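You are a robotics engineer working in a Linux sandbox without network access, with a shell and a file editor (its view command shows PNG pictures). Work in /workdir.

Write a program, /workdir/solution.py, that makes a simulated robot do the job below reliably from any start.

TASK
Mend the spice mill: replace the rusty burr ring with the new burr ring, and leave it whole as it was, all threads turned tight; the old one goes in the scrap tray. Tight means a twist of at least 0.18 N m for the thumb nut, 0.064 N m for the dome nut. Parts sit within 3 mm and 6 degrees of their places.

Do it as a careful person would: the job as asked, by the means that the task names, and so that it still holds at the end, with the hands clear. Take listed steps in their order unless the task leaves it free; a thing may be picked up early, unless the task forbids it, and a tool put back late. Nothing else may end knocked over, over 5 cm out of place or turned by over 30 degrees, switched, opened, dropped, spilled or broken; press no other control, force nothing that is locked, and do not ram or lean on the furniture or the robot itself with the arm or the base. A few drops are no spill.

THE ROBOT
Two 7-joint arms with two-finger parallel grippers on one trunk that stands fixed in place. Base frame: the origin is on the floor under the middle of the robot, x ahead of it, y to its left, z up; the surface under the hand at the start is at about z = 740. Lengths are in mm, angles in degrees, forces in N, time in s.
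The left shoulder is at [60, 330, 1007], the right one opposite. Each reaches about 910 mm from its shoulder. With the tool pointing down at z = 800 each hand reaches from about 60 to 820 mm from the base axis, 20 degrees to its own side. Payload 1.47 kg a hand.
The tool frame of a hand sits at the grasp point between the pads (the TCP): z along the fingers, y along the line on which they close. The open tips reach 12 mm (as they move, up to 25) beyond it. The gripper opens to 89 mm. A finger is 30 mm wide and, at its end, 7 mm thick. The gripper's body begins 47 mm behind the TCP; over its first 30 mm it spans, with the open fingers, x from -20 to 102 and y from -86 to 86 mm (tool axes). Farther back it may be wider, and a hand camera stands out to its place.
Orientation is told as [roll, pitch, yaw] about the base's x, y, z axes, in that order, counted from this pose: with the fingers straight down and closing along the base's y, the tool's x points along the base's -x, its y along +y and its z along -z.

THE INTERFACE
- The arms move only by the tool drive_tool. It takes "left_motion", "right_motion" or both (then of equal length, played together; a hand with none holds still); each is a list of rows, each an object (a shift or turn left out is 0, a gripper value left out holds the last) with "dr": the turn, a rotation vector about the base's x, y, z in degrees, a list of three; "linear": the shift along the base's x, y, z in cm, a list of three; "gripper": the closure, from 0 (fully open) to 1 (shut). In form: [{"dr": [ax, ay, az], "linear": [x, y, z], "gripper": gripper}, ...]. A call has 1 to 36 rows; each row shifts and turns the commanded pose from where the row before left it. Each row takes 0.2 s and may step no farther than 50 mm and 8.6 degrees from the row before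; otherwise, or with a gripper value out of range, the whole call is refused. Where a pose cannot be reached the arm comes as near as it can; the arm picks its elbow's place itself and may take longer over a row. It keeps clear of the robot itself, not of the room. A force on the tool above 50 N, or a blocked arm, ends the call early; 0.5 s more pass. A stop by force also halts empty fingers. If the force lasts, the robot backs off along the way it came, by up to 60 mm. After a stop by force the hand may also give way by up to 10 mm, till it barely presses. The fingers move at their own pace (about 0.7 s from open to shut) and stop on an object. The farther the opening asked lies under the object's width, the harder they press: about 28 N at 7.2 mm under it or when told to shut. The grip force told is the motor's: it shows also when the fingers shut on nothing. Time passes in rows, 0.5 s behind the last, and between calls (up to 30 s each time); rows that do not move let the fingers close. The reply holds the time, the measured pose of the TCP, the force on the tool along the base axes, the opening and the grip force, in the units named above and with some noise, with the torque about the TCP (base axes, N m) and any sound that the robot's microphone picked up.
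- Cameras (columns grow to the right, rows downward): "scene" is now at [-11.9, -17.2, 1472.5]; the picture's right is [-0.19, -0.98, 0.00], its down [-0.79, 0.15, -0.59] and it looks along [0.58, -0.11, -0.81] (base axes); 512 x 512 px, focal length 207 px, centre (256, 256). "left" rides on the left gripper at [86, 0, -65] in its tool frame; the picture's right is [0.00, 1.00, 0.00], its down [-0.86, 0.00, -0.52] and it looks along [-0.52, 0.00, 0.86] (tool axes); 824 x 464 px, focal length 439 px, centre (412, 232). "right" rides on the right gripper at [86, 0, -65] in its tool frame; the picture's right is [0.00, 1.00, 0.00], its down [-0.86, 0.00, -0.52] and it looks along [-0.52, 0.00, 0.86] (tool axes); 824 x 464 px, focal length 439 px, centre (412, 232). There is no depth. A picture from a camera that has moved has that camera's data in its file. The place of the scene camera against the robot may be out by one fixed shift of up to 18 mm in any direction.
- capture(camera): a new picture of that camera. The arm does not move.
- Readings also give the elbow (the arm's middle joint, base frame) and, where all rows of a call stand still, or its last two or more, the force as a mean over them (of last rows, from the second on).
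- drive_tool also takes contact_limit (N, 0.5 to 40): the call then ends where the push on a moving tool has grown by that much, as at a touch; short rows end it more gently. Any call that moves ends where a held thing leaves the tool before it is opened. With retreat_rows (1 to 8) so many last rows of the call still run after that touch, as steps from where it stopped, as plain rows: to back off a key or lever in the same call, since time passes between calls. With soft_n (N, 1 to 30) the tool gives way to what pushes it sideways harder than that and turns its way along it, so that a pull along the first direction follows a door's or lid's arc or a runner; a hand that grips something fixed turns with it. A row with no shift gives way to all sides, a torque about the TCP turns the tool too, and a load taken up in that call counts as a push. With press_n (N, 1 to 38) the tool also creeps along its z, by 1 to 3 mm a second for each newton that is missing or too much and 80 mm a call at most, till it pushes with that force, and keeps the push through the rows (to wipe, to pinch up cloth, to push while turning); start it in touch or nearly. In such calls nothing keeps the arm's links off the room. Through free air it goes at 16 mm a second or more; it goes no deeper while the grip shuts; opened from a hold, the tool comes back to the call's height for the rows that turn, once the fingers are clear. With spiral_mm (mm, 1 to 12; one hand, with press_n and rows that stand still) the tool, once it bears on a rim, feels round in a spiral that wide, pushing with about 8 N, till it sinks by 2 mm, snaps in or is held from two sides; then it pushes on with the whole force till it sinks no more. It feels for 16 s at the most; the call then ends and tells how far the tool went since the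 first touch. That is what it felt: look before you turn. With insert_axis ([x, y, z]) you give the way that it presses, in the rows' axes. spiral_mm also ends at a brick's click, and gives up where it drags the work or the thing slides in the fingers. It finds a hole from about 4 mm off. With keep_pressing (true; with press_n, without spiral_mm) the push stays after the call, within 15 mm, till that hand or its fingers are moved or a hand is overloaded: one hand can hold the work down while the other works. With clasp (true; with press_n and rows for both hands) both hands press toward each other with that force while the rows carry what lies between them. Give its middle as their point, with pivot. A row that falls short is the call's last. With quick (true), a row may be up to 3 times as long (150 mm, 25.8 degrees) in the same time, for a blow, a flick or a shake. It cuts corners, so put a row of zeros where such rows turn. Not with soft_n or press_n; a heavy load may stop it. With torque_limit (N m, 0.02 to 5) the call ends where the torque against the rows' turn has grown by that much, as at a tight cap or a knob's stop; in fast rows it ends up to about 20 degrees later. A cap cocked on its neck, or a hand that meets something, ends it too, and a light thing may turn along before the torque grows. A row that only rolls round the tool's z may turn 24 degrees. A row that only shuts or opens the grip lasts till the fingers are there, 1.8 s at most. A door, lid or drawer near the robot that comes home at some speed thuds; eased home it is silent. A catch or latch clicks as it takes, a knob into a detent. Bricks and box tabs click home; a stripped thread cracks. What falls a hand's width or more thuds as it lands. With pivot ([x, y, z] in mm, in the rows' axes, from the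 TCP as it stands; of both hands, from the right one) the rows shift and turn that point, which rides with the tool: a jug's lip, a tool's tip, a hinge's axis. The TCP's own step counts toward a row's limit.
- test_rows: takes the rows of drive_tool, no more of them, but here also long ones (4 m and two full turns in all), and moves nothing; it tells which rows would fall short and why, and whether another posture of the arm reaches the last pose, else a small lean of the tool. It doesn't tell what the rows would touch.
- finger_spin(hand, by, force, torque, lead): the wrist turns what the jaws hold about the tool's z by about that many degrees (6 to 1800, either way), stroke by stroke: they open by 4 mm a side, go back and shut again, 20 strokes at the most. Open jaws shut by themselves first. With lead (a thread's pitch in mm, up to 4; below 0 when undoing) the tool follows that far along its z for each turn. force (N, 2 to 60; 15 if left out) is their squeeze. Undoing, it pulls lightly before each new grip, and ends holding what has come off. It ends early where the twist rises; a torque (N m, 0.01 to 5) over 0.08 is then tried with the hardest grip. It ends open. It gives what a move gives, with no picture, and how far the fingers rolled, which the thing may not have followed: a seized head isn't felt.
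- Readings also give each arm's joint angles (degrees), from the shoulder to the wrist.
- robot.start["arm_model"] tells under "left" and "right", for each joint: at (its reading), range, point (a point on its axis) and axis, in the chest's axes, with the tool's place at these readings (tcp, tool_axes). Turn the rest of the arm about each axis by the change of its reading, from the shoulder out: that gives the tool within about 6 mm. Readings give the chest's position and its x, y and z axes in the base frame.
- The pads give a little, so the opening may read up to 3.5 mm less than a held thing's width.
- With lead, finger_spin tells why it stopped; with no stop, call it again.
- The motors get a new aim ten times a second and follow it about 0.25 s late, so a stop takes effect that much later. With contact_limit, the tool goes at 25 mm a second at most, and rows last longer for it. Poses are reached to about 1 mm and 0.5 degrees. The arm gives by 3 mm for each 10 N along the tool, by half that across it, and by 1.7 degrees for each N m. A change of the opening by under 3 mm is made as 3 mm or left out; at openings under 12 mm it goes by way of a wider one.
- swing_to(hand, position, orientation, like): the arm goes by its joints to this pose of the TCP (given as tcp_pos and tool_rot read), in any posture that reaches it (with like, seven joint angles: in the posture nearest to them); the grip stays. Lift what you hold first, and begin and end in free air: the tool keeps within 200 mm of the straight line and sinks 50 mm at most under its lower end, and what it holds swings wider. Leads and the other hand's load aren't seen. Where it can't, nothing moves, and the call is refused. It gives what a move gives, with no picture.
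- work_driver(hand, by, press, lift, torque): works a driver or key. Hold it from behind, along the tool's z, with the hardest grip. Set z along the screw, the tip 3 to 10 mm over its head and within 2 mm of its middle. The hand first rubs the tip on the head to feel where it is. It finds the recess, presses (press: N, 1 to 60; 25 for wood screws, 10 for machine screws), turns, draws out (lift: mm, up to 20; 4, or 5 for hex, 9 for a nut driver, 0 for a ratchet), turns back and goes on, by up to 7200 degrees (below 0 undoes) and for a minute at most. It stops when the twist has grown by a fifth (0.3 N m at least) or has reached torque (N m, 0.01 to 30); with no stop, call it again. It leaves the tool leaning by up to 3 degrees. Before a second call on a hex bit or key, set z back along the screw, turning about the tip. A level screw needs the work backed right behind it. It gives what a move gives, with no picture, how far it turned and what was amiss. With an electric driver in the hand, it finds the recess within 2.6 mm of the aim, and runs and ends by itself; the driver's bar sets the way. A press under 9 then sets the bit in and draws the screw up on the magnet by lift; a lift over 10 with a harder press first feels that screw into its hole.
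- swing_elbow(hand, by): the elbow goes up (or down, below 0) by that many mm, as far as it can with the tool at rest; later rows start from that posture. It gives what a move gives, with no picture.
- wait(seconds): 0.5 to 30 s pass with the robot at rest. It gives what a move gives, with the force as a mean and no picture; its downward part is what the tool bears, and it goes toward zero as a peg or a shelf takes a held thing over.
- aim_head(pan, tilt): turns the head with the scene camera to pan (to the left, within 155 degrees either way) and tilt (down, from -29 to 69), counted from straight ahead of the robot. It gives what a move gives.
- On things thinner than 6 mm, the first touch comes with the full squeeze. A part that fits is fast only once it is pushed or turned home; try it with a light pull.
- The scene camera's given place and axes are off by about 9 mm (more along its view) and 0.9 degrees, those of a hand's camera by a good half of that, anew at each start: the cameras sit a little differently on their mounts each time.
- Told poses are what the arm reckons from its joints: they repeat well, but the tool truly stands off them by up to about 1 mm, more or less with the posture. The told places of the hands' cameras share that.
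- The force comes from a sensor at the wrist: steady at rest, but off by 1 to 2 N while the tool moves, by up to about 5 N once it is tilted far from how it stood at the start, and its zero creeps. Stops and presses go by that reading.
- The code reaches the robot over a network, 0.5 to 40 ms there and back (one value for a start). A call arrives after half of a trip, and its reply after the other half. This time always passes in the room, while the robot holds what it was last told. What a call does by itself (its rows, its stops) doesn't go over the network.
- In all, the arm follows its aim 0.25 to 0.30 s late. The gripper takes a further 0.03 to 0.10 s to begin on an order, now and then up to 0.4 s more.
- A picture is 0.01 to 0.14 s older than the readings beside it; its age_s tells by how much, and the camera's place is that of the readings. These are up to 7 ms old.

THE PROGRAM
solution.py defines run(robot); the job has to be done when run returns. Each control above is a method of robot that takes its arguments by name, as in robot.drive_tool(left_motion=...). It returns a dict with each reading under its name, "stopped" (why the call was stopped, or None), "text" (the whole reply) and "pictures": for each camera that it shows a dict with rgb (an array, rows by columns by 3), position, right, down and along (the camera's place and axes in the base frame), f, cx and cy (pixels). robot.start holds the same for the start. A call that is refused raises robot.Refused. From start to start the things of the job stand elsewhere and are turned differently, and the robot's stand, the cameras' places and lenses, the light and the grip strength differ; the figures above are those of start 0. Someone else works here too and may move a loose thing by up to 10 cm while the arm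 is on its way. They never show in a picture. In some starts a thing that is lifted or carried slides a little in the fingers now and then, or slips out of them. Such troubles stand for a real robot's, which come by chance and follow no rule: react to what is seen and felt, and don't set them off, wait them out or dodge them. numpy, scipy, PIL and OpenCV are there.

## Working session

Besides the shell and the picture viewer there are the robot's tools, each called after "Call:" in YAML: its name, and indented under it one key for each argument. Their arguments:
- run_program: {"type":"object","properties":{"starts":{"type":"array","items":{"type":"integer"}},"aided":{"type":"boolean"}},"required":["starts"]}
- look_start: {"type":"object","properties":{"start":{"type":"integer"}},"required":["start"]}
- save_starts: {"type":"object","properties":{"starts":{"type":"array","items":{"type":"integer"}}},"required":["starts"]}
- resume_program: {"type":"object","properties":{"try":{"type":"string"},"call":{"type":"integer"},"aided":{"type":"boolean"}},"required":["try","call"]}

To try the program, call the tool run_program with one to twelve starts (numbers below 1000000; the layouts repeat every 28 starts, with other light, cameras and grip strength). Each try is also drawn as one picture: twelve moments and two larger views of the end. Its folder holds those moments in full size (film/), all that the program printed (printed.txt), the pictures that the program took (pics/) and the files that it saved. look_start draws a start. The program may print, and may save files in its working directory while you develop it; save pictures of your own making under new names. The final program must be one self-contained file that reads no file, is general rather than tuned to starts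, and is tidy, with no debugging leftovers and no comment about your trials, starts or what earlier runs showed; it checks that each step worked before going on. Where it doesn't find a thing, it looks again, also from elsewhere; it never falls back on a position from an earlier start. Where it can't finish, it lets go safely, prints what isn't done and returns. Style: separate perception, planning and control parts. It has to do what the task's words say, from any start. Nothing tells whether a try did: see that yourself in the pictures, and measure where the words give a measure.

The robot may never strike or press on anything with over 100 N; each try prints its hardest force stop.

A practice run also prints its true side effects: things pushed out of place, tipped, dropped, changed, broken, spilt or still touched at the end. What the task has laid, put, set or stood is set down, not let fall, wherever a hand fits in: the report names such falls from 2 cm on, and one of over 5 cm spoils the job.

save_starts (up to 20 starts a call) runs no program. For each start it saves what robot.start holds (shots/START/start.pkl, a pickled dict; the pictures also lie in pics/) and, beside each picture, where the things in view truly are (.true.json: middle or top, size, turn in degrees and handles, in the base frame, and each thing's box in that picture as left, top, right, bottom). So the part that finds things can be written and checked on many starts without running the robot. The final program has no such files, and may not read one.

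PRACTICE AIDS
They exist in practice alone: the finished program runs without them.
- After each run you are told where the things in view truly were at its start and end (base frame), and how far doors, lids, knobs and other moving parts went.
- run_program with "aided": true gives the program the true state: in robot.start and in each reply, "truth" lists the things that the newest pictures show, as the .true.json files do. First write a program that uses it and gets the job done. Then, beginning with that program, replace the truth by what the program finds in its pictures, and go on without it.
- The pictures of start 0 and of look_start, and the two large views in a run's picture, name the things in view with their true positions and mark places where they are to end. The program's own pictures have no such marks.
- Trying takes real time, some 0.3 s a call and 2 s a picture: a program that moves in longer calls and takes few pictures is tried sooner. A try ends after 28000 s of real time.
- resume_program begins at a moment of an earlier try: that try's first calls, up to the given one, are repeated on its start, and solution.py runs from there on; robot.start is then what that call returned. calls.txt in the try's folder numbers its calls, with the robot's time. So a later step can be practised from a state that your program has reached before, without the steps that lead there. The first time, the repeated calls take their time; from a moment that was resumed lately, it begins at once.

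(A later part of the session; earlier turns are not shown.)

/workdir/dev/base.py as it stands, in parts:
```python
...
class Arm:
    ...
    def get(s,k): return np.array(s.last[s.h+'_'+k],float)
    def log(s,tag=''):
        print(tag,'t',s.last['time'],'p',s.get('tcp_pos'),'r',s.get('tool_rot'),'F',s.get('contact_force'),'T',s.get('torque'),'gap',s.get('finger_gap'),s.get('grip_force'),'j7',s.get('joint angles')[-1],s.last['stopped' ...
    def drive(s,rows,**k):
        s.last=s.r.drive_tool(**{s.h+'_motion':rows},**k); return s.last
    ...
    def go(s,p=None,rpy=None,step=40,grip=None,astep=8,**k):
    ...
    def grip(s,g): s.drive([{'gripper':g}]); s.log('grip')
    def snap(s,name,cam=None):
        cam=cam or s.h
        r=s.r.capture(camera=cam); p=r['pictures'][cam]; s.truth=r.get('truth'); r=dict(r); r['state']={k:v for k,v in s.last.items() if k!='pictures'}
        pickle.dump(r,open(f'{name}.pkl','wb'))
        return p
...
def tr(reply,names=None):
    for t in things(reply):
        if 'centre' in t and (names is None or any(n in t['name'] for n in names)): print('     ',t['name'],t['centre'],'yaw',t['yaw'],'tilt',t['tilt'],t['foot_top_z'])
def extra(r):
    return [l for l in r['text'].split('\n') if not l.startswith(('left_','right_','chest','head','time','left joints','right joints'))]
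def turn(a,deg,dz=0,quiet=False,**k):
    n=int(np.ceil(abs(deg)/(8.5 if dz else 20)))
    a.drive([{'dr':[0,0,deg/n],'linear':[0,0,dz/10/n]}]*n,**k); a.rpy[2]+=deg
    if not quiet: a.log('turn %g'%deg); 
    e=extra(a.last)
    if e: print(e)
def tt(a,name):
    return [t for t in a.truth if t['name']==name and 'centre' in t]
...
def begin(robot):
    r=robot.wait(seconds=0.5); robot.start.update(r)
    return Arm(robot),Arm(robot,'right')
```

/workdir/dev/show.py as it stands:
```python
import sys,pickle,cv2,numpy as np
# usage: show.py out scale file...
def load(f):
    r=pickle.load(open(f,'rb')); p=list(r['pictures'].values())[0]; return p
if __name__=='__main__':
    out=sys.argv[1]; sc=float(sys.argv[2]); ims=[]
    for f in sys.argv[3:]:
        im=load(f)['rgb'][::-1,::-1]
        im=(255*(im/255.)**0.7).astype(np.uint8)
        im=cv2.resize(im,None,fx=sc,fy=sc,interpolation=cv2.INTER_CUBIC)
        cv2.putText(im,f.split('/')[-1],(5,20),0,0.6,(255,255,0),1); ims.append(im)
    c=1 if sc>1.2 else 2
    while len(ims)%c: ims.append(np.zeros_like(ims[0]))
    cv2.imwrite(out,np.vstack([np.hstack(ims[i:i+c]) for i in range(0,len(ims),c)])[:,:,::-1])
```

Call:
resume_program:
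  try: "runs/006_start0"
  call: 16
  aided: true

```text
start 0: the program ran to its end; ended at 140 s after 71 calls; force stops 0; side effects: spice crank is still touched; picture: runs/008_start0/film.png
truly, at the start (base frame, mm): spice drawer middle [555.0, -5.0, 771.0], turned -180.0 degrees; burr spindle middle [555.0, -30.0, 861.0], turned -180.0 degrees; new burr ring middle [728.0, -49.0, 753.0], turned -87.0 degrees; hopper middle [555.0, -30.0, 858.0], turned -180.0 degrees; crank handle middle [513.0, -30.0, 912.0], turned -180.0 degrees; thumb nut middle [607.0, 22.0, 833.0], turned -180.0 degrees; thumb nut middle [503.0, -82.0, 833.0], turned -180.0 degrees; dome nut middle [555.0, -30.0, 911.0], turned -180.0 degrees; rusty burr ring middle [555.0, -30.0, 823.0], turned -180.0 degrees; scrap tray top [369.0, -139.0, 744.0], turned 180.0 degrees; mill leaflet middle [575.0, -308.0, 873.0], turned -180.0 degrees; scrap tray middle [369.0, -139.0, 753.0], turned 180.0 degrees; spice mill box middle [555.0, -30.0, 790.0], turned -180.0 degrees
truly, at the end (base frame, mm): spice drawer middle [555.0, -5.0, 771.0], turned -180.0 degrees; burr spindle middle [555.0, -30.0, 861.0], turned -175.0 degrees; new burr ring middle [728.0, -49.0, 753.0], turned -87.0 degrees; hopper middle [555.0, -30.0, 858.0], turned -180.0 degrees; crank handle middle [513.0, -30.0, 944.0], turned 180.0 degrees; thumb nut middle [607.0, 22.0, 833.0], turned -180.0 degrees; thumb nut middle [503.0, -82.0, 833.0], turned -180.0 degrees; dome nut middle [566.0, 75.0, 750.0], turned -168.0 degrees; rusty burr ring middle [556.0, -30.0, 823.0], turned 180.0 degrees; scrap tray top [369.0, -139.0, 744.0], turned 180.0 degrees; spice mill box middle [555.0, -30.0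, 790.0], turned -180.0 degrees; scrap tray middle [369.0, -139.0, 753.0], turned 180.0 degrees; mill leaflet middle [575.0, -308.0, 873.0], turned -180.0 degrees; treat beaker middle [895.0, -30.0, 782.0], turned -180.0 degrees; treat beaker middle [895.0, -120.0, 782.0], turned -180.0 degrees
.6 -29.7 925.8] r [  0.3 -69.8  -0.2] F [-0.4 -0.3  0.2] T [0.02 0.09 0.03] gap 24.0 16.3 j7 -36.3 None
pull t 114.6 p [555.4 -30.  941. ] r [ -0.3  -0.2 -59.7] F [ 0.  -0.3 -0.5] T [ 0.04  0.   -0.01] gap 23.7 16.4 j7 149.5 None
      burr spindle [556.0, -30.0, 861.0] yaw -171.0 tilt 0 [810.0, 912.0]
      crank handle [513.0, -30.0, 915.0] yaw -180.0 tilt 6 [890.0, 940.0]
      dome nut [555.0, -31.0, 922.0] yaw 87.0 tilt 0 [912.0, 932.0]
go t 116.5 p [554.8 -29.9 960.3] r [ -0.4  -0.1 -59.7] F [ 0.  -0.5 -0.5] T [ 0.07  0.   -0.01] gap 23.7 16.0 j7 149.8 None
      burr spindle [556.0, -30.0, 861.0] yaw -171.0 tilt 0 [810.0, 912.0]
      crank handle [513.0, -30.0, 915.0] yaw -180.0 tilt 6 [890.0, 940.0]
      dome nut [555.0, -30.0, 941.0] yaw 87.0 tilt 0 [931.0, 951.0]
go t 122.5 p [ 554.9  -29.7 1000.1] r [ 0.4  0.  90.1] F [-0.2 -0.8 -0.4] T [ 0.12 -0.03 -0.01] gap 23.7 16.3 j7 -50.5 None
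go t 123.8 p [ 554.4   89.8 1000.1] r [ 0.4  0.  90.2] F [-0.1 -0.4 -0.3] T [ 0.06 -0.02  0.  ] gap 23.7 16.0 j7 -62.0 None
go t 125.6 p [557.9  86.1 800.5] r [-0.8  2.3 89.8] F [-2.1 -0.5 14.4] T [-1.08 -0.18 -0.13] gap 23.7 16.3 j7 -62.5 None
go t 126.8 p [559.5  84.3 799.9] r [-1.1  3.1 89.3] F [-1.  -0.6  2.6] T [-0.15 -0.08 -0.02] gap 23.7 16.4 j7 -63.5 stopped in row 4 (left hand): the force on the tool changed by as much as was asked; the commanded pose now lies on the row's line, as far along as the tool got
grip t 127.8 p [560.   84.3 800. ] r [-1.4  3.  89.1] F [-0.8 -0.8  3. ] T [-0.19 -0.04 -0.01] gap 44.8 0.2 j7 -63.5 None
go t 128.6 p [556.   87.5 802. ] r [-1.2  2.8 89.6] F [ 2.7 -5.2  3.8] T [0.07 0.23 0.27] gap 44.8 0.0 j7 -63.1 None
go t 130.3 p [553.6  93.1 997.8] r [-1.1  2.7 89.2] F [-0.1 -0.3 -0.2] T [ 0.05 -0.01  0.  ] gap 44.8 0.1 j7 -64.9 None
go t 131.8 p [554.6 -29.5 948.5] r [ 0.3 -0.1 90. ] F [-0.4 -0.7 -0.7] T [ 0.1  -0.06  0.  ] gap 44.8 0.1 j7 -50.0 None
go t 134.8 p [554.6 -29.6 950.5] r [  -0.3    0.  -179.7] F [ 0.5  0.1 -0.3] T [-0.02  0.06 -0.01] gap 44.8 0.0 j7 36.4 None
go t 136.1 p [ 585.1  -29.9 1050.3] r [ -0.1   0.2 179.7] F [-0.2 -0.5 -0.2] T [ 0.07 -0.03 -0.01] gap 44.8 0.1 j7 34.1 None
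go t 139.6 p [459.7 -29.9 956. ] r [  0.4 -69.8  -0.3] F [ 0.1 -0.5 -0.6] T [0.04 0.07 0.06] gap 24.0 15.5 j7 -42.4 None
      burr spindle [555.0, -30.0, 861.0] yaw -175.0 tilt 0 [810.0, 912.0]
      crank handle [513.0, -30.0, 944.0] yaw 180.0 tilt 4 [920.0, 968.0]
      dome nut [566.0, 75.0, 750.0] yaw -168.0 tilt 161 [735.0, 765.0]
```

```bash
cd /workdir; d=$(ls -d runs/*|tail -1); grep -vE "^grip" $d/printed.txt | cut -c1-150 ; python3 dev/show.py dev/v.png 1 $d/{f,g,h90,h180,i,j}.pkl
```

```text
go t 20.5 p [555.  -29.8 929.1] r [-0.1 -0.1 30.2] F [-0.3 -0.4 -0.1] T [ 0.05 -0.04  0.  ] gap 44.8 0.0 j7 -106.5 None
turned t 25.5 p [555.4 -29.9 930. ] r [  0.    0.  -59.8] F [ 0.5  0.4 -0.1] T [ 0.1  -0.12 -0.02] gap 23.2 16.4 j7 148.9 None
   holder t 25.5 p [459.6 -29.7 925.4] r [  0.4 -69.9  -0.3] F [ 0.1 -0.4  0.6] T [0.01 0.12 0.07] gap 24.0 16.5 j7 -36.1 None
go t 26.3 p [555.3 -30.1 930. ] r [  0.1   0.  -59.9] F [0.7 1.1 0.1] T [ 0.1  -0.17 -0.02] gap 23.2 16.4 j7 148.8 None
turned t 35.8 p [555.  -29.7 930. ] r [ -0.3  -0.1 -59.6] F [-0.5  0.5  2.4] T [ 0.05 -0.02 -0.02] gap 23.7 16.6 j7 149.4 None
   holder t 35.8 p [459.6 -29.9 925.4] r [  0.3 -69.8  -0.2] F [-0.2 -0.3  0.5] T [-0.01  0.14  0.  ] gap 24.0 16.3 j7 -36.2 None
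go t 36.5 p [555.  -29.8 930. ] r [ -0.2   0.  -59.8] F [-0.2  1.7  1. ] T [ 0.09 -0.05  0.  ] gap 23.7 16.6 j7 149.3 None
turned t 46.3 p [555.  -30.1 930.2] r [  0.   -0.2 -59.4] F [-0.5  2.1  2.4] T [ 0.12 -0.08 -0.01] gap 23.7 16.0 j7 149.4 None
   holder t 46.3 p [459.8 -29.9 925.4] r [  0.2 -69.9  -0.2] F [ 0.2 -0.7  0.3] T [-0.01  0.08 -0.02] gap 24.0 16.2 j7 -36.2 None
go t 47.0 p [555.  -30.2 930.2] r [  0.1  -0.2 -59.5] F [0.  2.5 1.3] T [ 0.12 -0.1   0.01] gap 23.7 16.7 j7 149.3 None
turned t 56.2 p [554.7 -30.  931.9] r [  0.    0.1 -59.4] F [0.  1.1 2.9] T [ 0.05 -0.06 -0.01] gap 23.7 16.4 j7 149.4 None
   holder t 56.2 p [459.5 -29.8 925.4] r [  0.4 -69.8  -0.2] F [-0.5 -0.3  0.4] T [0.02 0.1  0.07] gap 24.0 16.6 j7 -36.2 None
go t 57.0 p [554.7 -30.  931.9] r [  0.    0.1 -59.5] F [-0.1  1.3  3. ] T [ 0.01 -0.06 -0.01] gap 23.7 15.9 j7 149.4 None
turned t 66.1 p [555.1 -30.  931.4] r [ -0.1   0.1 -59.7] F [-0.4  0.2  2.2] T [ 0.07 -0.01  0.  ] gap 23.7 16.0 j7 149.6 None
   holder t 66.1 p [459.8 -29.9 925.4] r [  0.3 -69.9  -0.2] F [ 0.2 -0.7  0.4] T [-0.01  0.08  0.  ] gap 24.0 16.9 j7 -36.2 None
go t 67.7 p [555.1 -29.9 931.6] r [ -0.1   0.2 -59.9] F [-0.2  0.1 -2. ] T [ 0.04 -0.04  0.  ] gap 23.7 16.7 j7 149.5 None
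turned t 77.6 p [554.8 -29.9 932.7] r [  0.2  -0.2 -59.7] F [-0.4  0.6  2.3] T [ 0.05 -0.03  0.  ] gap 23.7 16.4 j7 149.4 None
   holder t 77.6 p [459.6 -29.8 925.3] r [  0.3 -69.8  -0.2] F [-0.2 -0.6  0.3] T [0.   0.08 0.  ] gap 24.0 16.0 j7 -36.2 None
pull t 79.5 p [554.8 -30.1 935. ] r [  0.2  -0.2 -59.9] F [-0.2  0.6 -2.1] T [ 0.03 -0.05 -0.01] gap 23.7 16.5 j7 149.3 stopped in row 5 (left hand): 
      burr spindle [555.0, -30.0, 863.0] yaw -175.0 tilt 1 [812.0, 915.0]
      crank handle [513.0, -30.0, 914.0] yaw -180.0 tilt 4 [890.0, 937.0]
      dome nut [555.0, -30.0, 917.0] yaw -4.0 tilt 1 [907.0, 928.0]
go t 80.3 p [554.9 -30.1 933.2] r [  0.1  -0.2 -59.9] F [-0.1  0.2 -1.3] T [ 0.04 -0.03  0.  ] gap 23.7 16.2 j7 149.3 None
turned t 89.4 p [555.2 -30.  934.2] r [  0.   -0.3 -59.7] F [-0.5 -0.6  2.3] T [0.08 0.02 0.  ] gap 23.7 15.9 j7 149.7 None
   holder t 89.4 p [459.6 -29.6 925.9] r [  0.4 -69.8  -0.2] F [0.2 0.1 0.5] T [0.02 0.1  0.06] gap 24.0 15.8 j7 -36.3 None
pull t 91.0 p [555.1 -29.8 937.5] r [  0.1  -0.4 -60. ] F [ 0.5 -0.3 -2.7] T [-0.01 -0.08 -0.02] gap 23.7 16.1 j7 149.6 None
      burr spindle [555.0, -30.0, 865.0] yaw -175.0 tilt 0 [813.0, 916.0]
      crank handle [513.0, -30.0, 915.0] yaw -180.0 tilt 5 [890.0, 940.0]
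      dome nut [555.0, -30.0, 919.0] yaw -94.0 tilt 0 [909.0, 930.0]
go t 92.0 p [555.2 -29.7 934.8] r [  0.1  -0.3 -59.9] F [ 1.  -0.3 -1.9] T [ 0.04 -0.03  0.01] gap 23.7 16.9 j7 149.6 None
turned t 101.1 p [555.  -29.8 935.8] r [  0.1  -0.1 -59.5] F [1.  1.6 0. ] T [ 0.04 -0.08 -0.02] gap 23.7 16.5 j7 149.6 None
   holder t 101.1 p [459.6 -29.9 925.9] r [  0.2 -69.8  -0.2] F [-0.9 -0.8  0.4] T [-0.02  0.09 -0.06] gap 24.0 16.3 j7 -36.4 None
pull t 102.7 p [554.8 -30.  939.5] r [  0.2   0.  -59.7] F [ 0.6  0.7 -2.8] T [ 0.13 -0.06 -0.02] gap 23.7 16.5 j7 149.6 None
      burr spindle [555.0, -30.0, 865.0] yaw -174.0 tilt 1 [814.0, 916.0]
      crank handle [512.0, -30.0, 916.0] yaw 180.0 tilt 7 [890.0, 942.0]
      dome nut [555.0, -31.0, 921.0] yaw 177.0 tilt 1 [910.0, 931.0]
go t 103.9 p [555.2 -29.9 935.7] r [  0.1   0.  -59.6] F [ 0.   0.  -0.3] T [ 0.15 -0.01  0.  ] gap 23.7 16.4 j7 149.5 None
turned t 113.0 p [555.5 -30.3 936.1] r [ -0.3  -0.1 -59.5] F [ 0.6 -0.2 -0.1] T [ 0.06  0.01 -0.01] gap 23.7 16.5 j7 149.7 None
   holder t 113.0 p [459.6 -29.7 925.8] r [  0.3 -69.8  -0.2] F [-0.4 -0.3  0.2] T [0.02 0.09 0.03] gap 24.0 16.3 j7 -36.3 None
pull t 114.6 p [555.4 -30.  941. ] r [ -0.3  -0.2 -59.7] F [ 0.  -0.3 -0.5] T [ 0.04  0.   -0.01] gap 23.7 16.4 j7 149.5 None
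      burr spindle [556.0, -30.0, 861.0] yaw -171.0 tilt 0 [810.0, 912.0]
      crank handle [513.0, -30.0, 915.0] yaw -180.0 tilt 6 [890.0, 940.0]
      dome nut [555.0, -31.0, 922.0] yaw 87.0 tilt 0 [912.0, 932.0]
go t 116.5 p [554.8 -29.9 960.3] r [ -0.4  -0.1 -59.7] F [ 0.  -0.5 -0.5] T [ 0.07  0.   -0.01] gap 23.7 16.0 j7 149.8 None
      burr spindle [556.0, -30.0, 861.0] yaw -171.0 tilt 0 [810.0, 912.0]
      crank handle [513.0, -30.0, 915.0] yaw -180.0 tilt 6 [890.0, 940.0]
      dome nut [555.0, -30.0, 941.0] yaw 87.0 tilt 0 [931.0, 951.0]
go t 122.5 p [ 554.9  -29.7 1000.1] r [ 0.4  0.  90.1] F [-0.2 -0.8 -0.4] T [ 0.12 -0.03 -0.01] gap 23.7 16.3 j7 -50.5 None
go t 123.8 p [ 554.4   89.8 1000.1] r [ 0.4  0.  90.2] F [-0.1 -0.4 -0.3] T [ 0.06 -0.02  0.  ] gap 23.7 16.0 j7 -62.0 None
go t 125.6 p [557.9  86.1 800.5] r [-0.8  2.3 89.8] F [-2.1 -0.5 14.4] T [-1.08 -0.18 -0.13] gap 23.7 16.3 j7 -62.5 None
go t 126.8 p [559.5  84.3 799.9] r [-1.1  3.1 89.3] F [-1.  -0.6  2.6] T [-0.15 -0.08 -0.02] gap 23.7 16.4 j7 -63.5 stopped in row 4 (left hand): the 
go t 128.6 p [556.   87.5 802. ] r [-1.2  2.8 89.6] F [ 2.7 -5.2  3.8] T [0.07 0.23 0.27] gap 44.8 0.0 j7 -63.1 None
go t 130.3 p [553.6  93.1 997.8] r [-1.1  2.7 89.2] F [-0.1 -0.3 -0.2] T [ 0.05 -0.01  0.  ] gap 44.8 0.1 j7 -64.9 None
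go t 131.8 p [554.6 -29.5 948.5] r [ 0.3 -0.1 90. ] F [-0.4 -0.7 -0.7] T [ 0.1  -0.06  0.  ] gap 44.8 0.1 j7 -50.0 None
go t 134.8 p [554.6 -29.6 950.5] r [  -0.3    0.  -179.7] F [ 0.5  0.1 -0.3] T [-0.02  0.06 -0.01] gap 44.8 0.0 j7 36.4 None
go t 136.1 p [ 585.1  -29.9 1050.3] r [ -0.1   0.2 179.7] F [-0.2 -0.5 -0.2] T [ 0.07 -0.03 -0.01] gap 44.8 0.1 j7 34.1 None
go t 139.6 p [459.7 -29.9 956. ] r [  0.4 -69.8  -0.3] F [ 0.1 -0.5 -0.6] T [0.04 0.07 0.06] gap 24.0 15.5 j7 -42.4 None
      burr spindle [555.0, -30.0, 861.0] yaw -175.0 tilt 0 [810.0, 912.0]
      crank handle [513.0, -30.0, 944.0] yaw 180.0 tilt 4 [920.0, 968.0]
      dome nut [566.0, 75.0, 750.0] yaw -168.0 tilt 161 [735.0, 765.0]
```

View /workdir/dev/v.png

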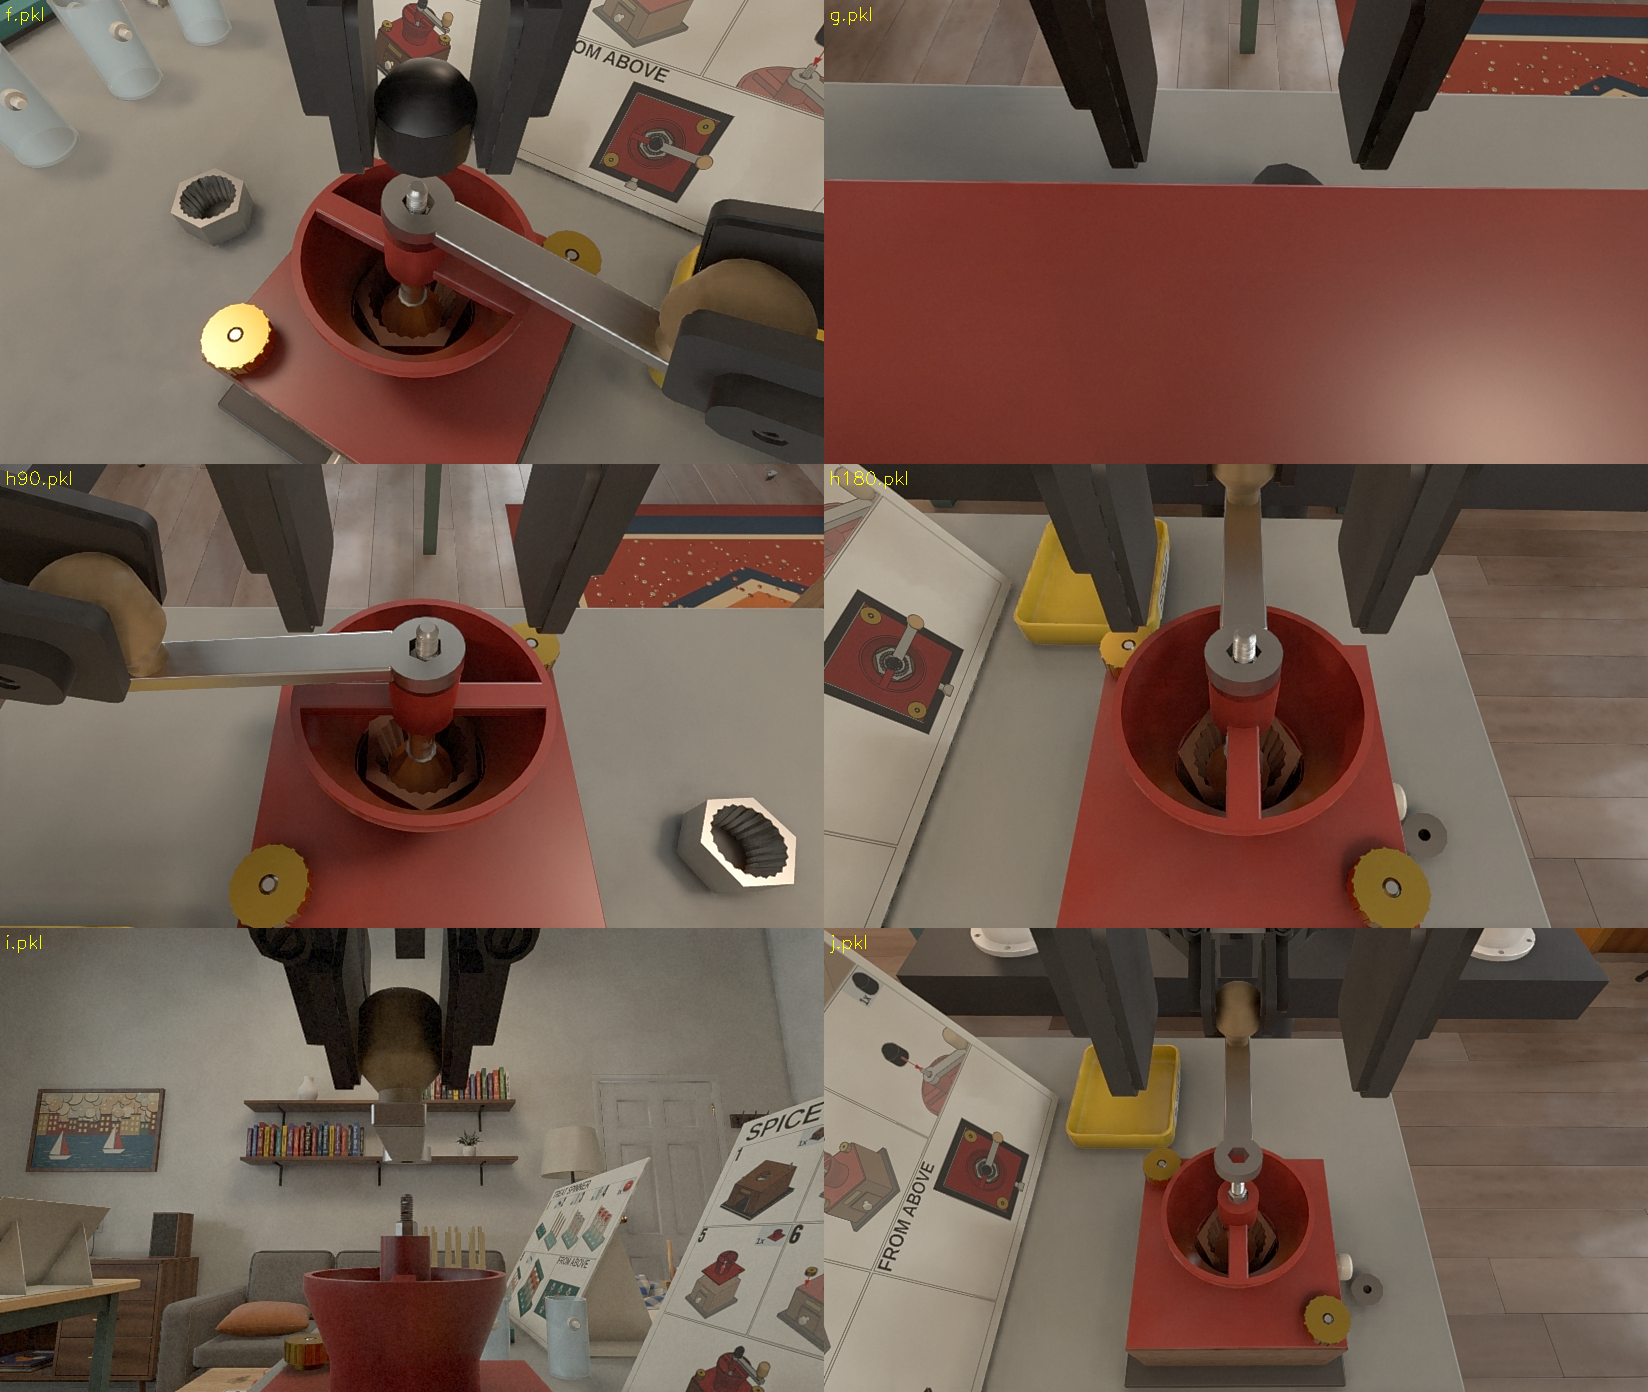

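```bash
cd /workdir; cat > dev/e6.py <<'E'
def run(robot):
    a,b=begin(robot)
    a.go([450,150,1150],[0,0,90])
    b.last=a.last
    b.go([300,-200,1150],[0,-58.8,90-90]); 
    b.go([400,-130,1215],[0,-58.8,90]); print(b.last['text'])
    a.last=b.last
    a.go([400,100,1110],[0,0,90])
    for g in (0,0.3,0.45,0.6,0.72):
        a.grip(g); b.snap('a%d'%(g*100)); 
    a.go([400,100,1110],[0,0,180]); b.snap('b'); a.log()
    a.go([400,100,1110],[0,0,270]); b.snap('c'); a.log()
    a.go([400,160,1060],[0,0,180]); b.snap('d'); a.log()
    a.go([400,160,1060],[0,0,90]); b.snap('e'); a.log()
E
cat dev/base.py dev/e6.py > solution.py
```

```text
(no output)
```

Call:
run_program:
  starts: [0]
  aided: true

```text
start 0: the program ran to its end; ended at 28 s after 23 calls; force stops 0; side effects: spice mill leaflet is still touched; picture: runs/009_start0/film.png
truly, at the start (base frame, mm): spice drawer middle [555.0, -5.0, 771.0], turned -180.0 degrees; burr spindle middle [555.0, -30.0, 861.0], turned -180.0 degrees; new burr ring middle [728.0, -49.0, 753.0], turned -87.0 degrees; hopper middle [555.0, -30.0, 858.0], turned -180.0 degrees; crank handle middle [513.0, -30.0, 912.0], turned -180.0 degrees; thumb nut middle [607.0, 22.0, 833.0], turned -180.0 degrees; thumb nut middle [503.0, -82.0, 833.0], turned -180.0 degrees; dome nut middle [555.0, -30.0, 911.0], turned -180.0 degrees; rusty burr ring middle [555.0, -30.0, 823.0], turned -180.0 degrees; scrap tray top [369.0, -139.0, 744.0], turned 180.0 degrees; mill leaflet middle [575.0, -308.0, 873.0], turned -180.0 degrees; scrap tray middle [369.0, -139.0, 753.0], turned 180.0 degrees; spice mill box middle [555.0, -30.0, 790.0], turned -180.0 degrees
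truly, at the end (base frame, mm): spice drawer middle [555.0, -5.0, 771.0], turned -180.0 degrees; burr spindle middle [555.0, -30.0, 861.0], turned -180.0 degrees; new burr ring middle [728.0, -49.0, 753.0], turned -87.0 degrees; hopper middle [555.0, -30.0, 858.0], turned -180.0 degrees; crank handle middle [513.0, -30.0, 912.0], turned -180.0 degrees; thumb nut middle [607.0, 22.0, 833.0], turned -180.0 degrees; thumb nut middle [503.0, -82.0, 833.0], turned -180.0 degrees; dome nut middle [555.0, -30.0, 911.0], turned -180.0 degrees; rusty burr ring middle [555.0, -30.0, 823.0], turned -180.0 degrees; scrap tray top [369.0, -138.0, 744.0], turned 180.0 degrees; spice mill box middle [555.0, -30.0, 790.0], turned -180.0 degrees; mill leaflet middle [573.0, -245.0, 897.0], turned 177.0 degrees; scrap tray middle [369.0, -138.0, 753.0], turned 180.0 degrees

left_tcp_pos: [449.7, 151.0, 1149.6]
left_tool_rot: [-0.2, 0.2, 89.9]
left_contact_force: [-0.2, -0.2, -0.1]
left_torque: [0.04, -0.03, 0.0]
left_finger_gap: 88.8
left_grip_force: 0.0
left_joint angles: [23.3, -7.7, 1.2, 95.3, 0.3, 92.1, -65.6]
left_elbow: [70.9, 323.9, 1304.0]
right_tcp_pos: [398.8, -129.2, 1214.2]
right_tool_rot: [0.7, -58.5, 89.3]
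right_contact_force: [-0.2, -0.2, 0.4]
right_torque: [-0.05, -0.01, -0.06]
right_finger_gap: 88.8
right_grip_force: 0.1
right_joint angles: [175.5, -114.5, 3.2, 117.6, -81.8, 124.1, -175.6]
right_elbow: [346.9, -356.0, 933.2]
right joints allow a turn about the tool's z of: [360.0, 0.0]
chest position: [-0.0, 0.2, 1007.1]
chest axes: [[1.0, 0.0003, 0.0], [-0.0003, 1.0, 0.0], [0.0, 0.0, 1.0]]
head pan, tilt: [-10.8, 53.7]
go t 10.4 p [ 399.9   99.  1109.7] r [ 0.1 -0.4 89.9] F [-0.3  0.  -0.1] T [ 0.   -0.03 -0.01] gap 88.8 0.0 j7 -57.0 None
grip t 11.2 p [ 399.8   99.  1109.7] r [ 0.2 -0.3 89.9] F [-0.3 -0.1  0. ] T [ 0.01 -0.04  0.  ] gap 88.8 0.1 j7 -57.1 None
grip t 12.4 p [ 399.9   99.  1109.7] r [ 0.2 -0.3 90.4] F [-0.2 -0.1  0.1] T [ 0.01 -0.03  0.  ] gap 62.1 0.1 j7 -56.6 None
grip t 13.3 p [ 399.9   99.  1109.7] r [ 0.2 -0.3 90.4] F [-0.2 -0.1  0.3] T [ 0.02 -0.03  0.  ] gap 48.8 0.2 j7 -56.6 None
grip t 14.3 p [ 399.9   99.  1109.7] r [ 0.2 -0.3 90.4] F [0.  0.  0.1] T [-0.01  0.    0.  ] gap 36.0 0.0 j7 -56.6 None
grip t 15.7 p [ 399.9   99.  1109.7] r [ 0.2 -0.3 90.4] F [-0.3  0.1  0.2] T [-0.02 -0.04 -0.01] gap 24.8 0.0 j7 -56.6 None
go t 18.7 p [ 399.9  100.1 1110. ] r [  0.   -0.1 180. ] F [-0.2 -0.3 -0.1] T [ 0.05 -0.03 -0.01] gap 24.8 0.0 j7 31.1 None
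 t 18.7 p [ 399.9  100.1 1110. ] r [  0.   -0.1 180. ] F [-0.2 -0.3 -0.1] T [ 0.05 -0.03 -0.01] gap 24.8 0.0 j7 31.1 None
go t 21.6 p [ 399.8   99.6 1110. ] r [  0.    0.2 -89.9] F [-0.1 -0.1  0. ] T [ 0.01 -0.02  0.  ] gap 24.8 0.2 j7 119.6 None
 t 21.6 p [ 399.8   99.6 1110. ] r [  0.    0.2 -89.9] F [-0.1 -0.1  0. ] T [ 0.01 -0.02  0.  ] gap 24.8 0.2 j7 119.6 None
go t 24.6 p [ 400.   160.4 1059.3] r [  0.1  -0.2 179.5] F [-0.2 -0.2  0. ] T [ 0.03 -0.03  0.  ] gap 24.8 0.2 j7 23.4 None
 t 24.6 p [ 400.   160.4 1059.3] r [  0.1  -0.2 179.5] F [-0.2 -0.2  0. ] T [ 0.03 -0.03  0.  ] gap 24.8 0.2 j7 23.4 None
go t 27.6 p [ 399.6  159.8 1060.6] r [-0.3  0.1 89.8] F [-0.2 -0.2 -0.3] T [ 0.03 -0.03  0.  ] gap 24.8 0.0 j7 -62.8 None
 t 27.6 p [ 399.6  159.8 1060.6] r [-0.3  0.1 89.8] F [-0.2 -0.2 -0.3] T [ 0.03 -0.03  0.  ] gap 24.8 0.0 j7 -62.8 None
```

```bash
cd /workdir; d=$(ls -d runs/*|tail -1); python3 dev/show.py dev/v.png 1 $d/{a0,a45,a60,a72,b,c,d,e}.pkl
```

```text
(no output)
```

View /workdir/dev/v.png

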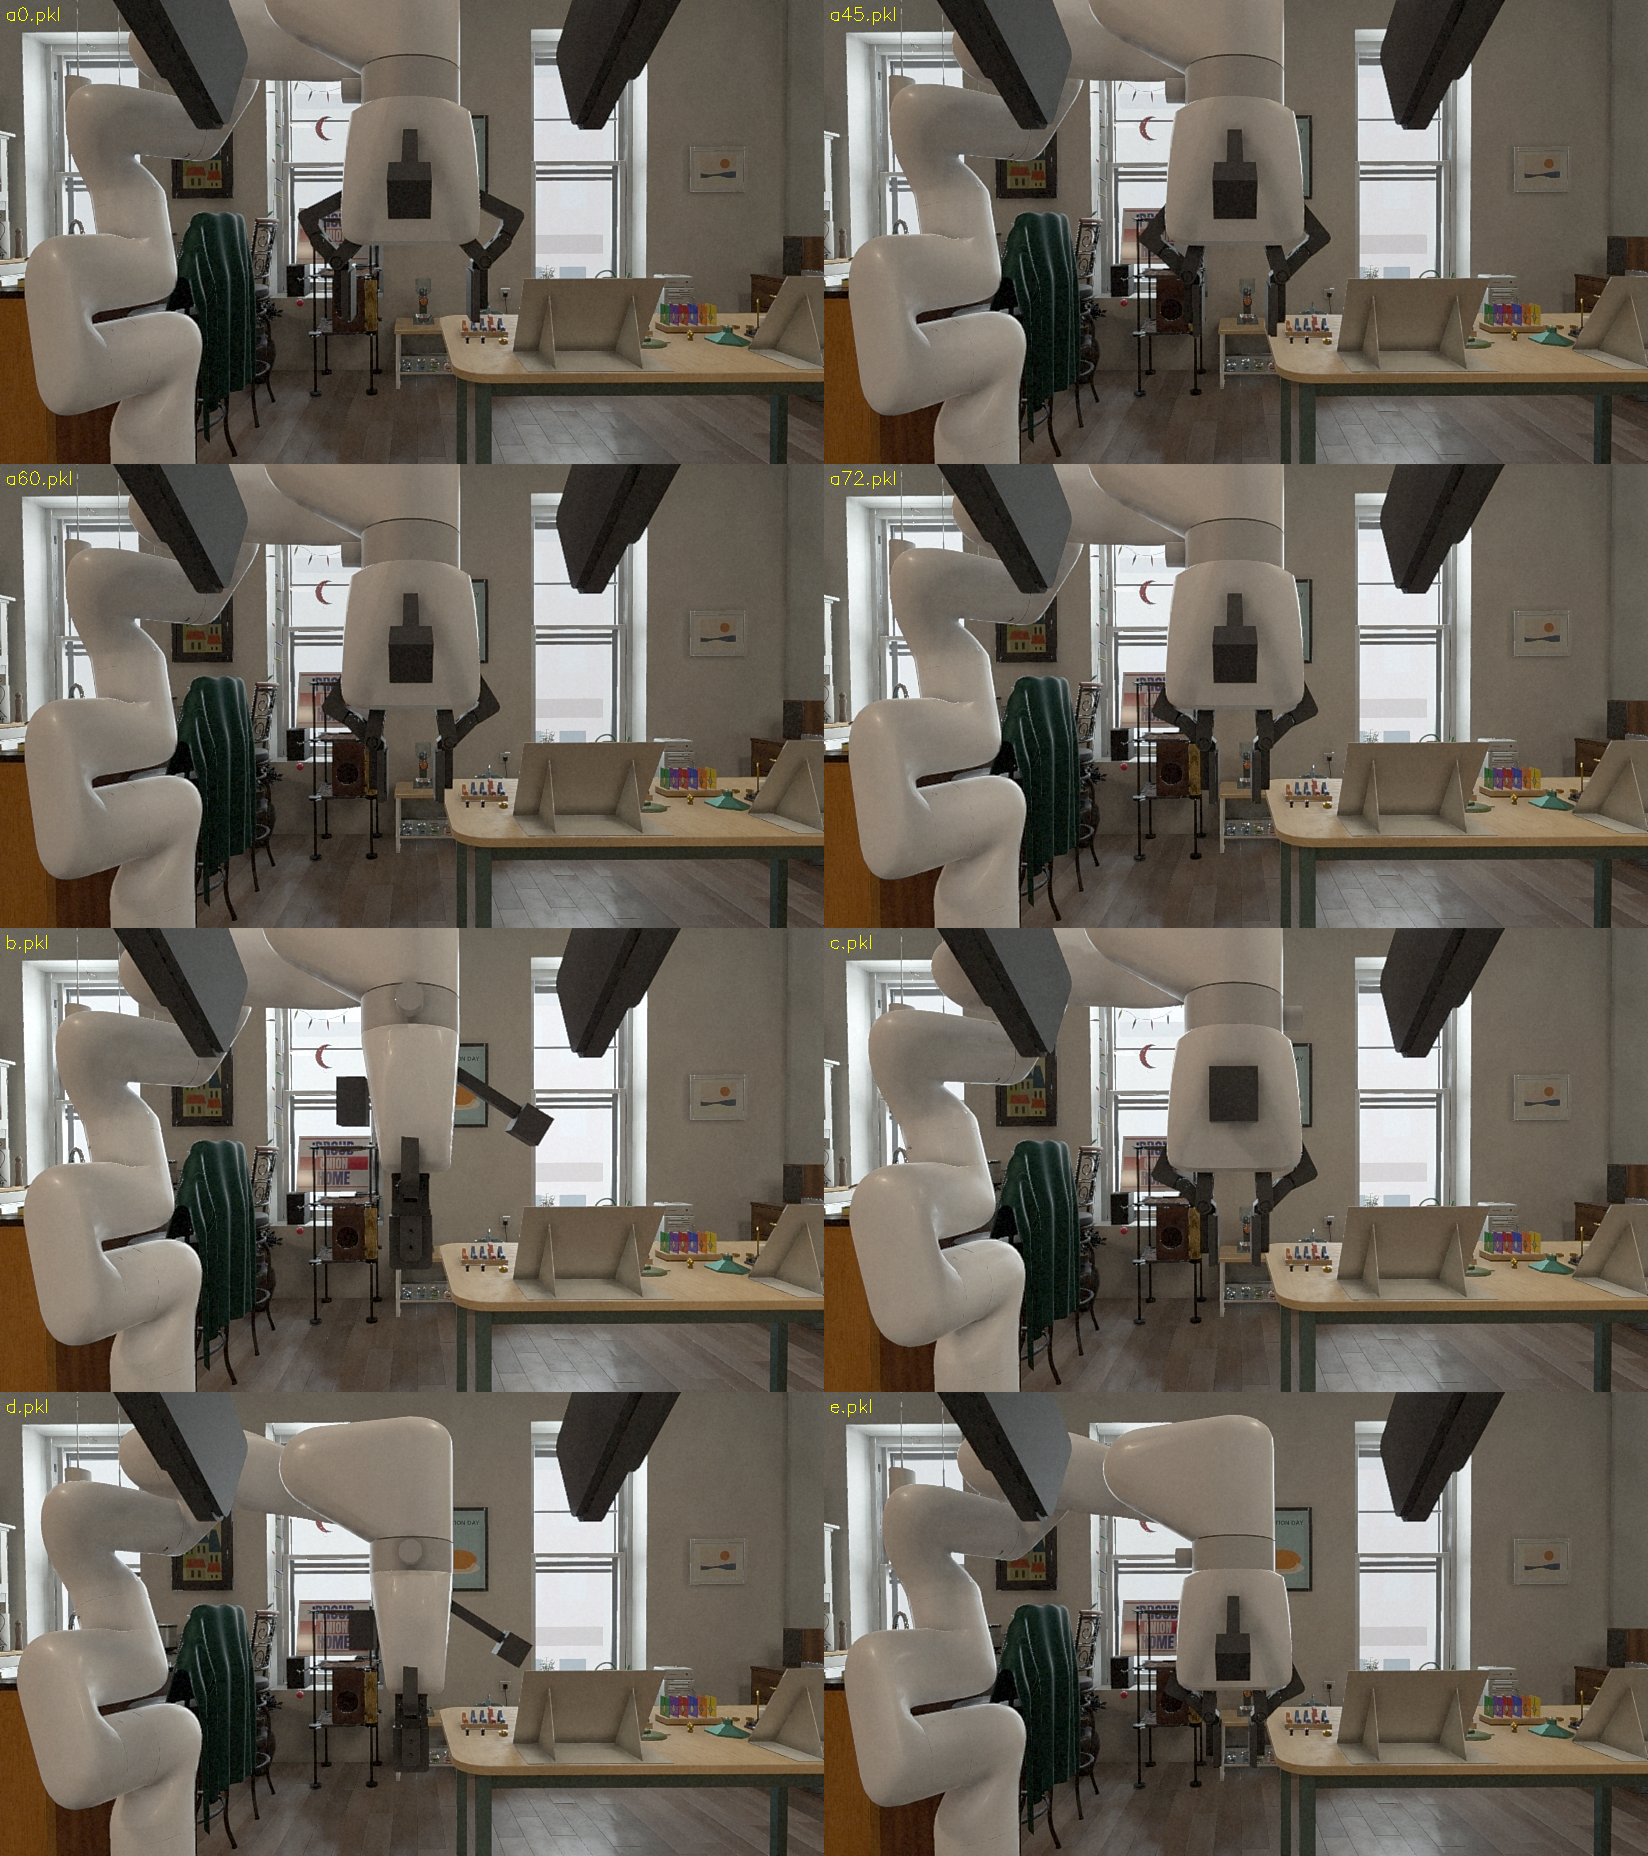

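```bash
cd /workdir; cat > dev/e7.py <<'E'
def stroke(a,deg,gc,go,dz):
    n=int(np.ceil(abs(deg)/22))
    rows=[{'gripper':gc},{}]+[{'dr':[0,0,deg/n]}]*n+[{},{'gripper':go},{'linear':[0,0,dz/10]}]+[{'dr':[0,0,-deg/n]}]*n
    a.drive(rows)
    e=extra(a.last)
    if e: print(e)
def run(robot):
    a,b=begin(robot)
    m=np.array([555,-30,0.])
    b.go(m+[-250,-60,1000]); a.last=b.last
    for k,(off,y0,park) in enumerate((([52,52],225,[-30,125]),([-52,-52],45,[20,125]))):
        p=m+[*off,0]
        a.go(p+[0,0,980],[0,0,y0-40],grip=0.6)
        a.go(p+[0,0,875]); a.snap('n%d'%k)
        a.go(p+[0,0,856],contact_limit=4,step=3); a.grip(0.8)
        for i in range(8):
            turn(a,1.5)
        turn(a,68); a.grip(0.62); turn(a,-80)
        for i in range(40):
            stroke(a,80,0.8,0.62,0.22)
            if i%3==2:
                a.snap('s'); print(i,[(t['centre'],t['yaw'],t['tilt']) for t in tt(a,'thumb nut')]); a.log()
                if i>=11:
                    a.grip(0.8); z=a.get('tcp_pos')[2]
                    a.drive([{'linear':[0,0,0.1]}]*8,contact_limit=4); a.log('pull')
                    if not a.last['stopped']: break
                    a.grip(0.62); a.go(p+[0,0,z])
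        a.go(p+[0,0,900],step=5); a.snap('u%d'%k)
        a.go(p+[0,0,1000]); a.go(m+[*park,1000],[0,0,270]); a.go(m+[*park,790]); a.go(m+[*park,755],contact_limit=3,step=2); a.grip(0.55); a.go(m+[*park,800]); a.snap('v%d'%k); a.go(m+[*park,1000])
    tr({'truth':a.truth})
E
cat dev/base.py dev/e7.py > solution.py
```

```text
(no output)
```

Call:
resume_program:
  try: "runs/008_start0"
  call: 71
  aided: true

```text
start 0: the program ran to its end; ended at 442 s after 170 calls; force stops 0; side effects: spice crank is still touched; picture: runs/010_start0/film.png
truly, at the start (base frame, mm): spice drawer middle [555.0, -5.0, 771.0], turned -180.0 degrees; burr spindle middle [555.0, -30.0, 861.0], turned -180.0 degrees; new burr ring middle [728.0, -49.0, 753.0], turned -87.0 degrees; hopper middle [555.0, -30.0, 858.0], turned -180.0 degrees; crank handle middle [513.0, -30.0, 912.0], turned -180.0 degrees; thumb nut middle [607.0, 22.0, 833.0], turned -180.0 degrees; thumb nut middle [503.0, -82.0, 833.0], turned -180.0 degrees; dome nut middle [555.0, -30.0, 911.0], turned -180.0 degrees; rusty burr ring middle [555.0, -30.0, 823.0], turned -180.0 degrees; scrap tray top [369.0, -139.0, 744.0], turned 180.0 degrees; mill leaflet middle [575.0, -308.0, 873.0], turned -180.0 degrees; scrap tray middle [369.0, -139.0, 753.0], turned 180.0 degrees; spice mill box middle [555.0, -30.0, 790.0], turned -180.0 degrees
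truly, at the end (base frame, mm): spice drawer middle [554.0, -5.0, 771.0], turned 180.0 degrees; burr spindle middle [556.0, -30.0, 861.0], turned -165.0 degrees; new burr ring middle [728.0, -49.0, 753.0], turned -87.0 degrees; hopper middle [555.0, -30.0, 858.0], turned 180.0 degrees; crank handle middle [356.0, -83.0, 968.0], turned -168.0 degrees; thumb nut middle [525.0, 94.0, 747.0], turned -54.0 degrees; thumb nut middle [575.0, 95.0, 747.0], turned 125.0 degrees; dome nut middle [556.0, -30.0, 917.0], turned 84.0 degrees; spice mill box middle [555.0, -30.0, 790.0], turned 180.0 degrees; mill leaflet middle [575.0, -308.0, 873.0], turned -180.0 degrees; treat beaker middle [895.0, -30.0, 782.0], turned -180.0 degrees; treat beaker middle [895.0, -120.0, 782.0], turned -180.0 degrees
ne
go t 407.6 p [502.9 -81.9 860.4] r [ 0.  -0.1  4.9] F [ 0.1 -0.6 -0.1] T [0.09 0.01 0.  ] gap 33.9 0.1 j7 -124.2 None
26 [([525.0, 94.0, 747.0], -54.0, 0), ([503.0, -82.0, 839.0], -136.0, 0)]
 t 418.9 p [503.2 -81.7 861. ] r [ 0.3 -0.1  4.8] F [ 0.3 -0.4 -0.2] T [ 0.07  0.05 -0.01] gap 33.9 0.1 j7 -124.0 None
grip t 420.6 p [503.1 -81.9 861. ] r [ 0.2 -0.1  4.8] F [ 0.2 -0.4 -0.1] T [ 0.05  0.05 -0.01] gap 25.6 27.7 j7 -124.0 None
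pull t 422.8 p [503.2 -82.  868.9] r [ 0.2 -0.1  4.8] F [ 0.1 -0.3 -0.5] T [ 0.05  0.   -0.01] gap 25.6 27.3 j7 -124.1 None
go t 424.7 p [502.6 -82.2 899.9] r [ 0.3 -0.1  4.8] F [ 0.3  0.  -0.7] T [0.01 0.05 0.  ] gap 25.6 27.3 j7 -124.6 None
go t 425.9 p [ 502.3  -81.9 1000. ] r [ 0.3 -0.1  4.8] F [ 0.3 -0.2 -0.8] T [0.03 0.04 0.  ] gap 25.6 27.8 j7 -125.9 None
go t 433.2 p [ 574.4   95.2 1000.2] r [ -0.1  -0.1 -89.8] F [ 0.3 -0.5 -0.4] T [ 0.08  0.04 -0.01] gap 25.6 26.5 j7 110.9 None
go t 435.1 p [574.9  95.5 789.8] r [ -0.1  -0.1 -90. ] F [ 0.5 -0.2 -0.8] T [0.03 0.08 0.  ] gap 25.6 27.0 j7 107.3 None
go t 438.4 p [575.4  95.2 768.9] r [ -0.1  -0.1 -90. ] F [ 0.2 -0.4  0.3] T [ 0.06  0.03 -0.01] gap 25.6 26.5 j7 106.8 stopped in row 14 (left hand): the force on the tool changed by as much as was asked; the commanded pose now lies on the row's line, as far along as the tool got
grip t 439.6 p [575.4  95.1 768.9] r [ -0.1  -0.1 -90. ] F [ 0.4 -0.3  0.1] T [ 0.05  0.06 -0.01] gap 39.7 0.0 j7 106.8 None
go t 440.5 p [574.3  95.  800. ] r [ -0.1  -0.1 -90. ] F [ 0.3 -0.2 -0.1] T [ 0.04  0.05 -0.01] gap 39.7 0.1 j7 107.6 None
go t 442.2 p [ 574.6   95.7 1000. ] r [ -0.1  -0.1 -90. ] F [ 0.3 -0.1 -0.3] T [ 0.02  0.05 -0.01] gap 39.7 0.0 j7 111.0 None
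      spice drawer [554.0, -5.0, 771.0] yaw 180.0 tilt 0 [750.0, 793.0]
      hopper [555.0, -30.0, 858.0] yaw 180.0 tilt 0 [822.0, 894.0]
      crank handle [356.0, -83.0, 968.0] yaw -168.0 tilt 25 [928.0, 1009.0]
      thumb nut [525.0, 94.0, 747.0] yaw -54.0 tilt 0 [740.0, 754.0]
      thumb nut [575.0, 95.0, 747.0] yaw 125.0 tilt 0 [740.0, 754.0]
      dome nut [556.0, -30.0, 917.0] yaw 84.0 tilt 0 [907.0, 927.0]
      spice mill box [555.0, -30.0, 790.0] yaw 180.0 tilt 0 [740.0, 840.0]
      scrap tray [369.0, -139.0, 753.0] yaw 180.0 tilt 0 [740.0, 766.0]
      mill leaflet [575.0, -308.0, 873.0] yaw -180.0 tilt 0 [740.0, 1005.0]
      treat beaker [895.0, -120.0, 782.0] yaw -180.0 tilt 0 [740.0, 824.0]
      treat beaker [895.0, -210.0, 782.0] yaw -180.0 tilt 0 [740.0, 824.0]
```

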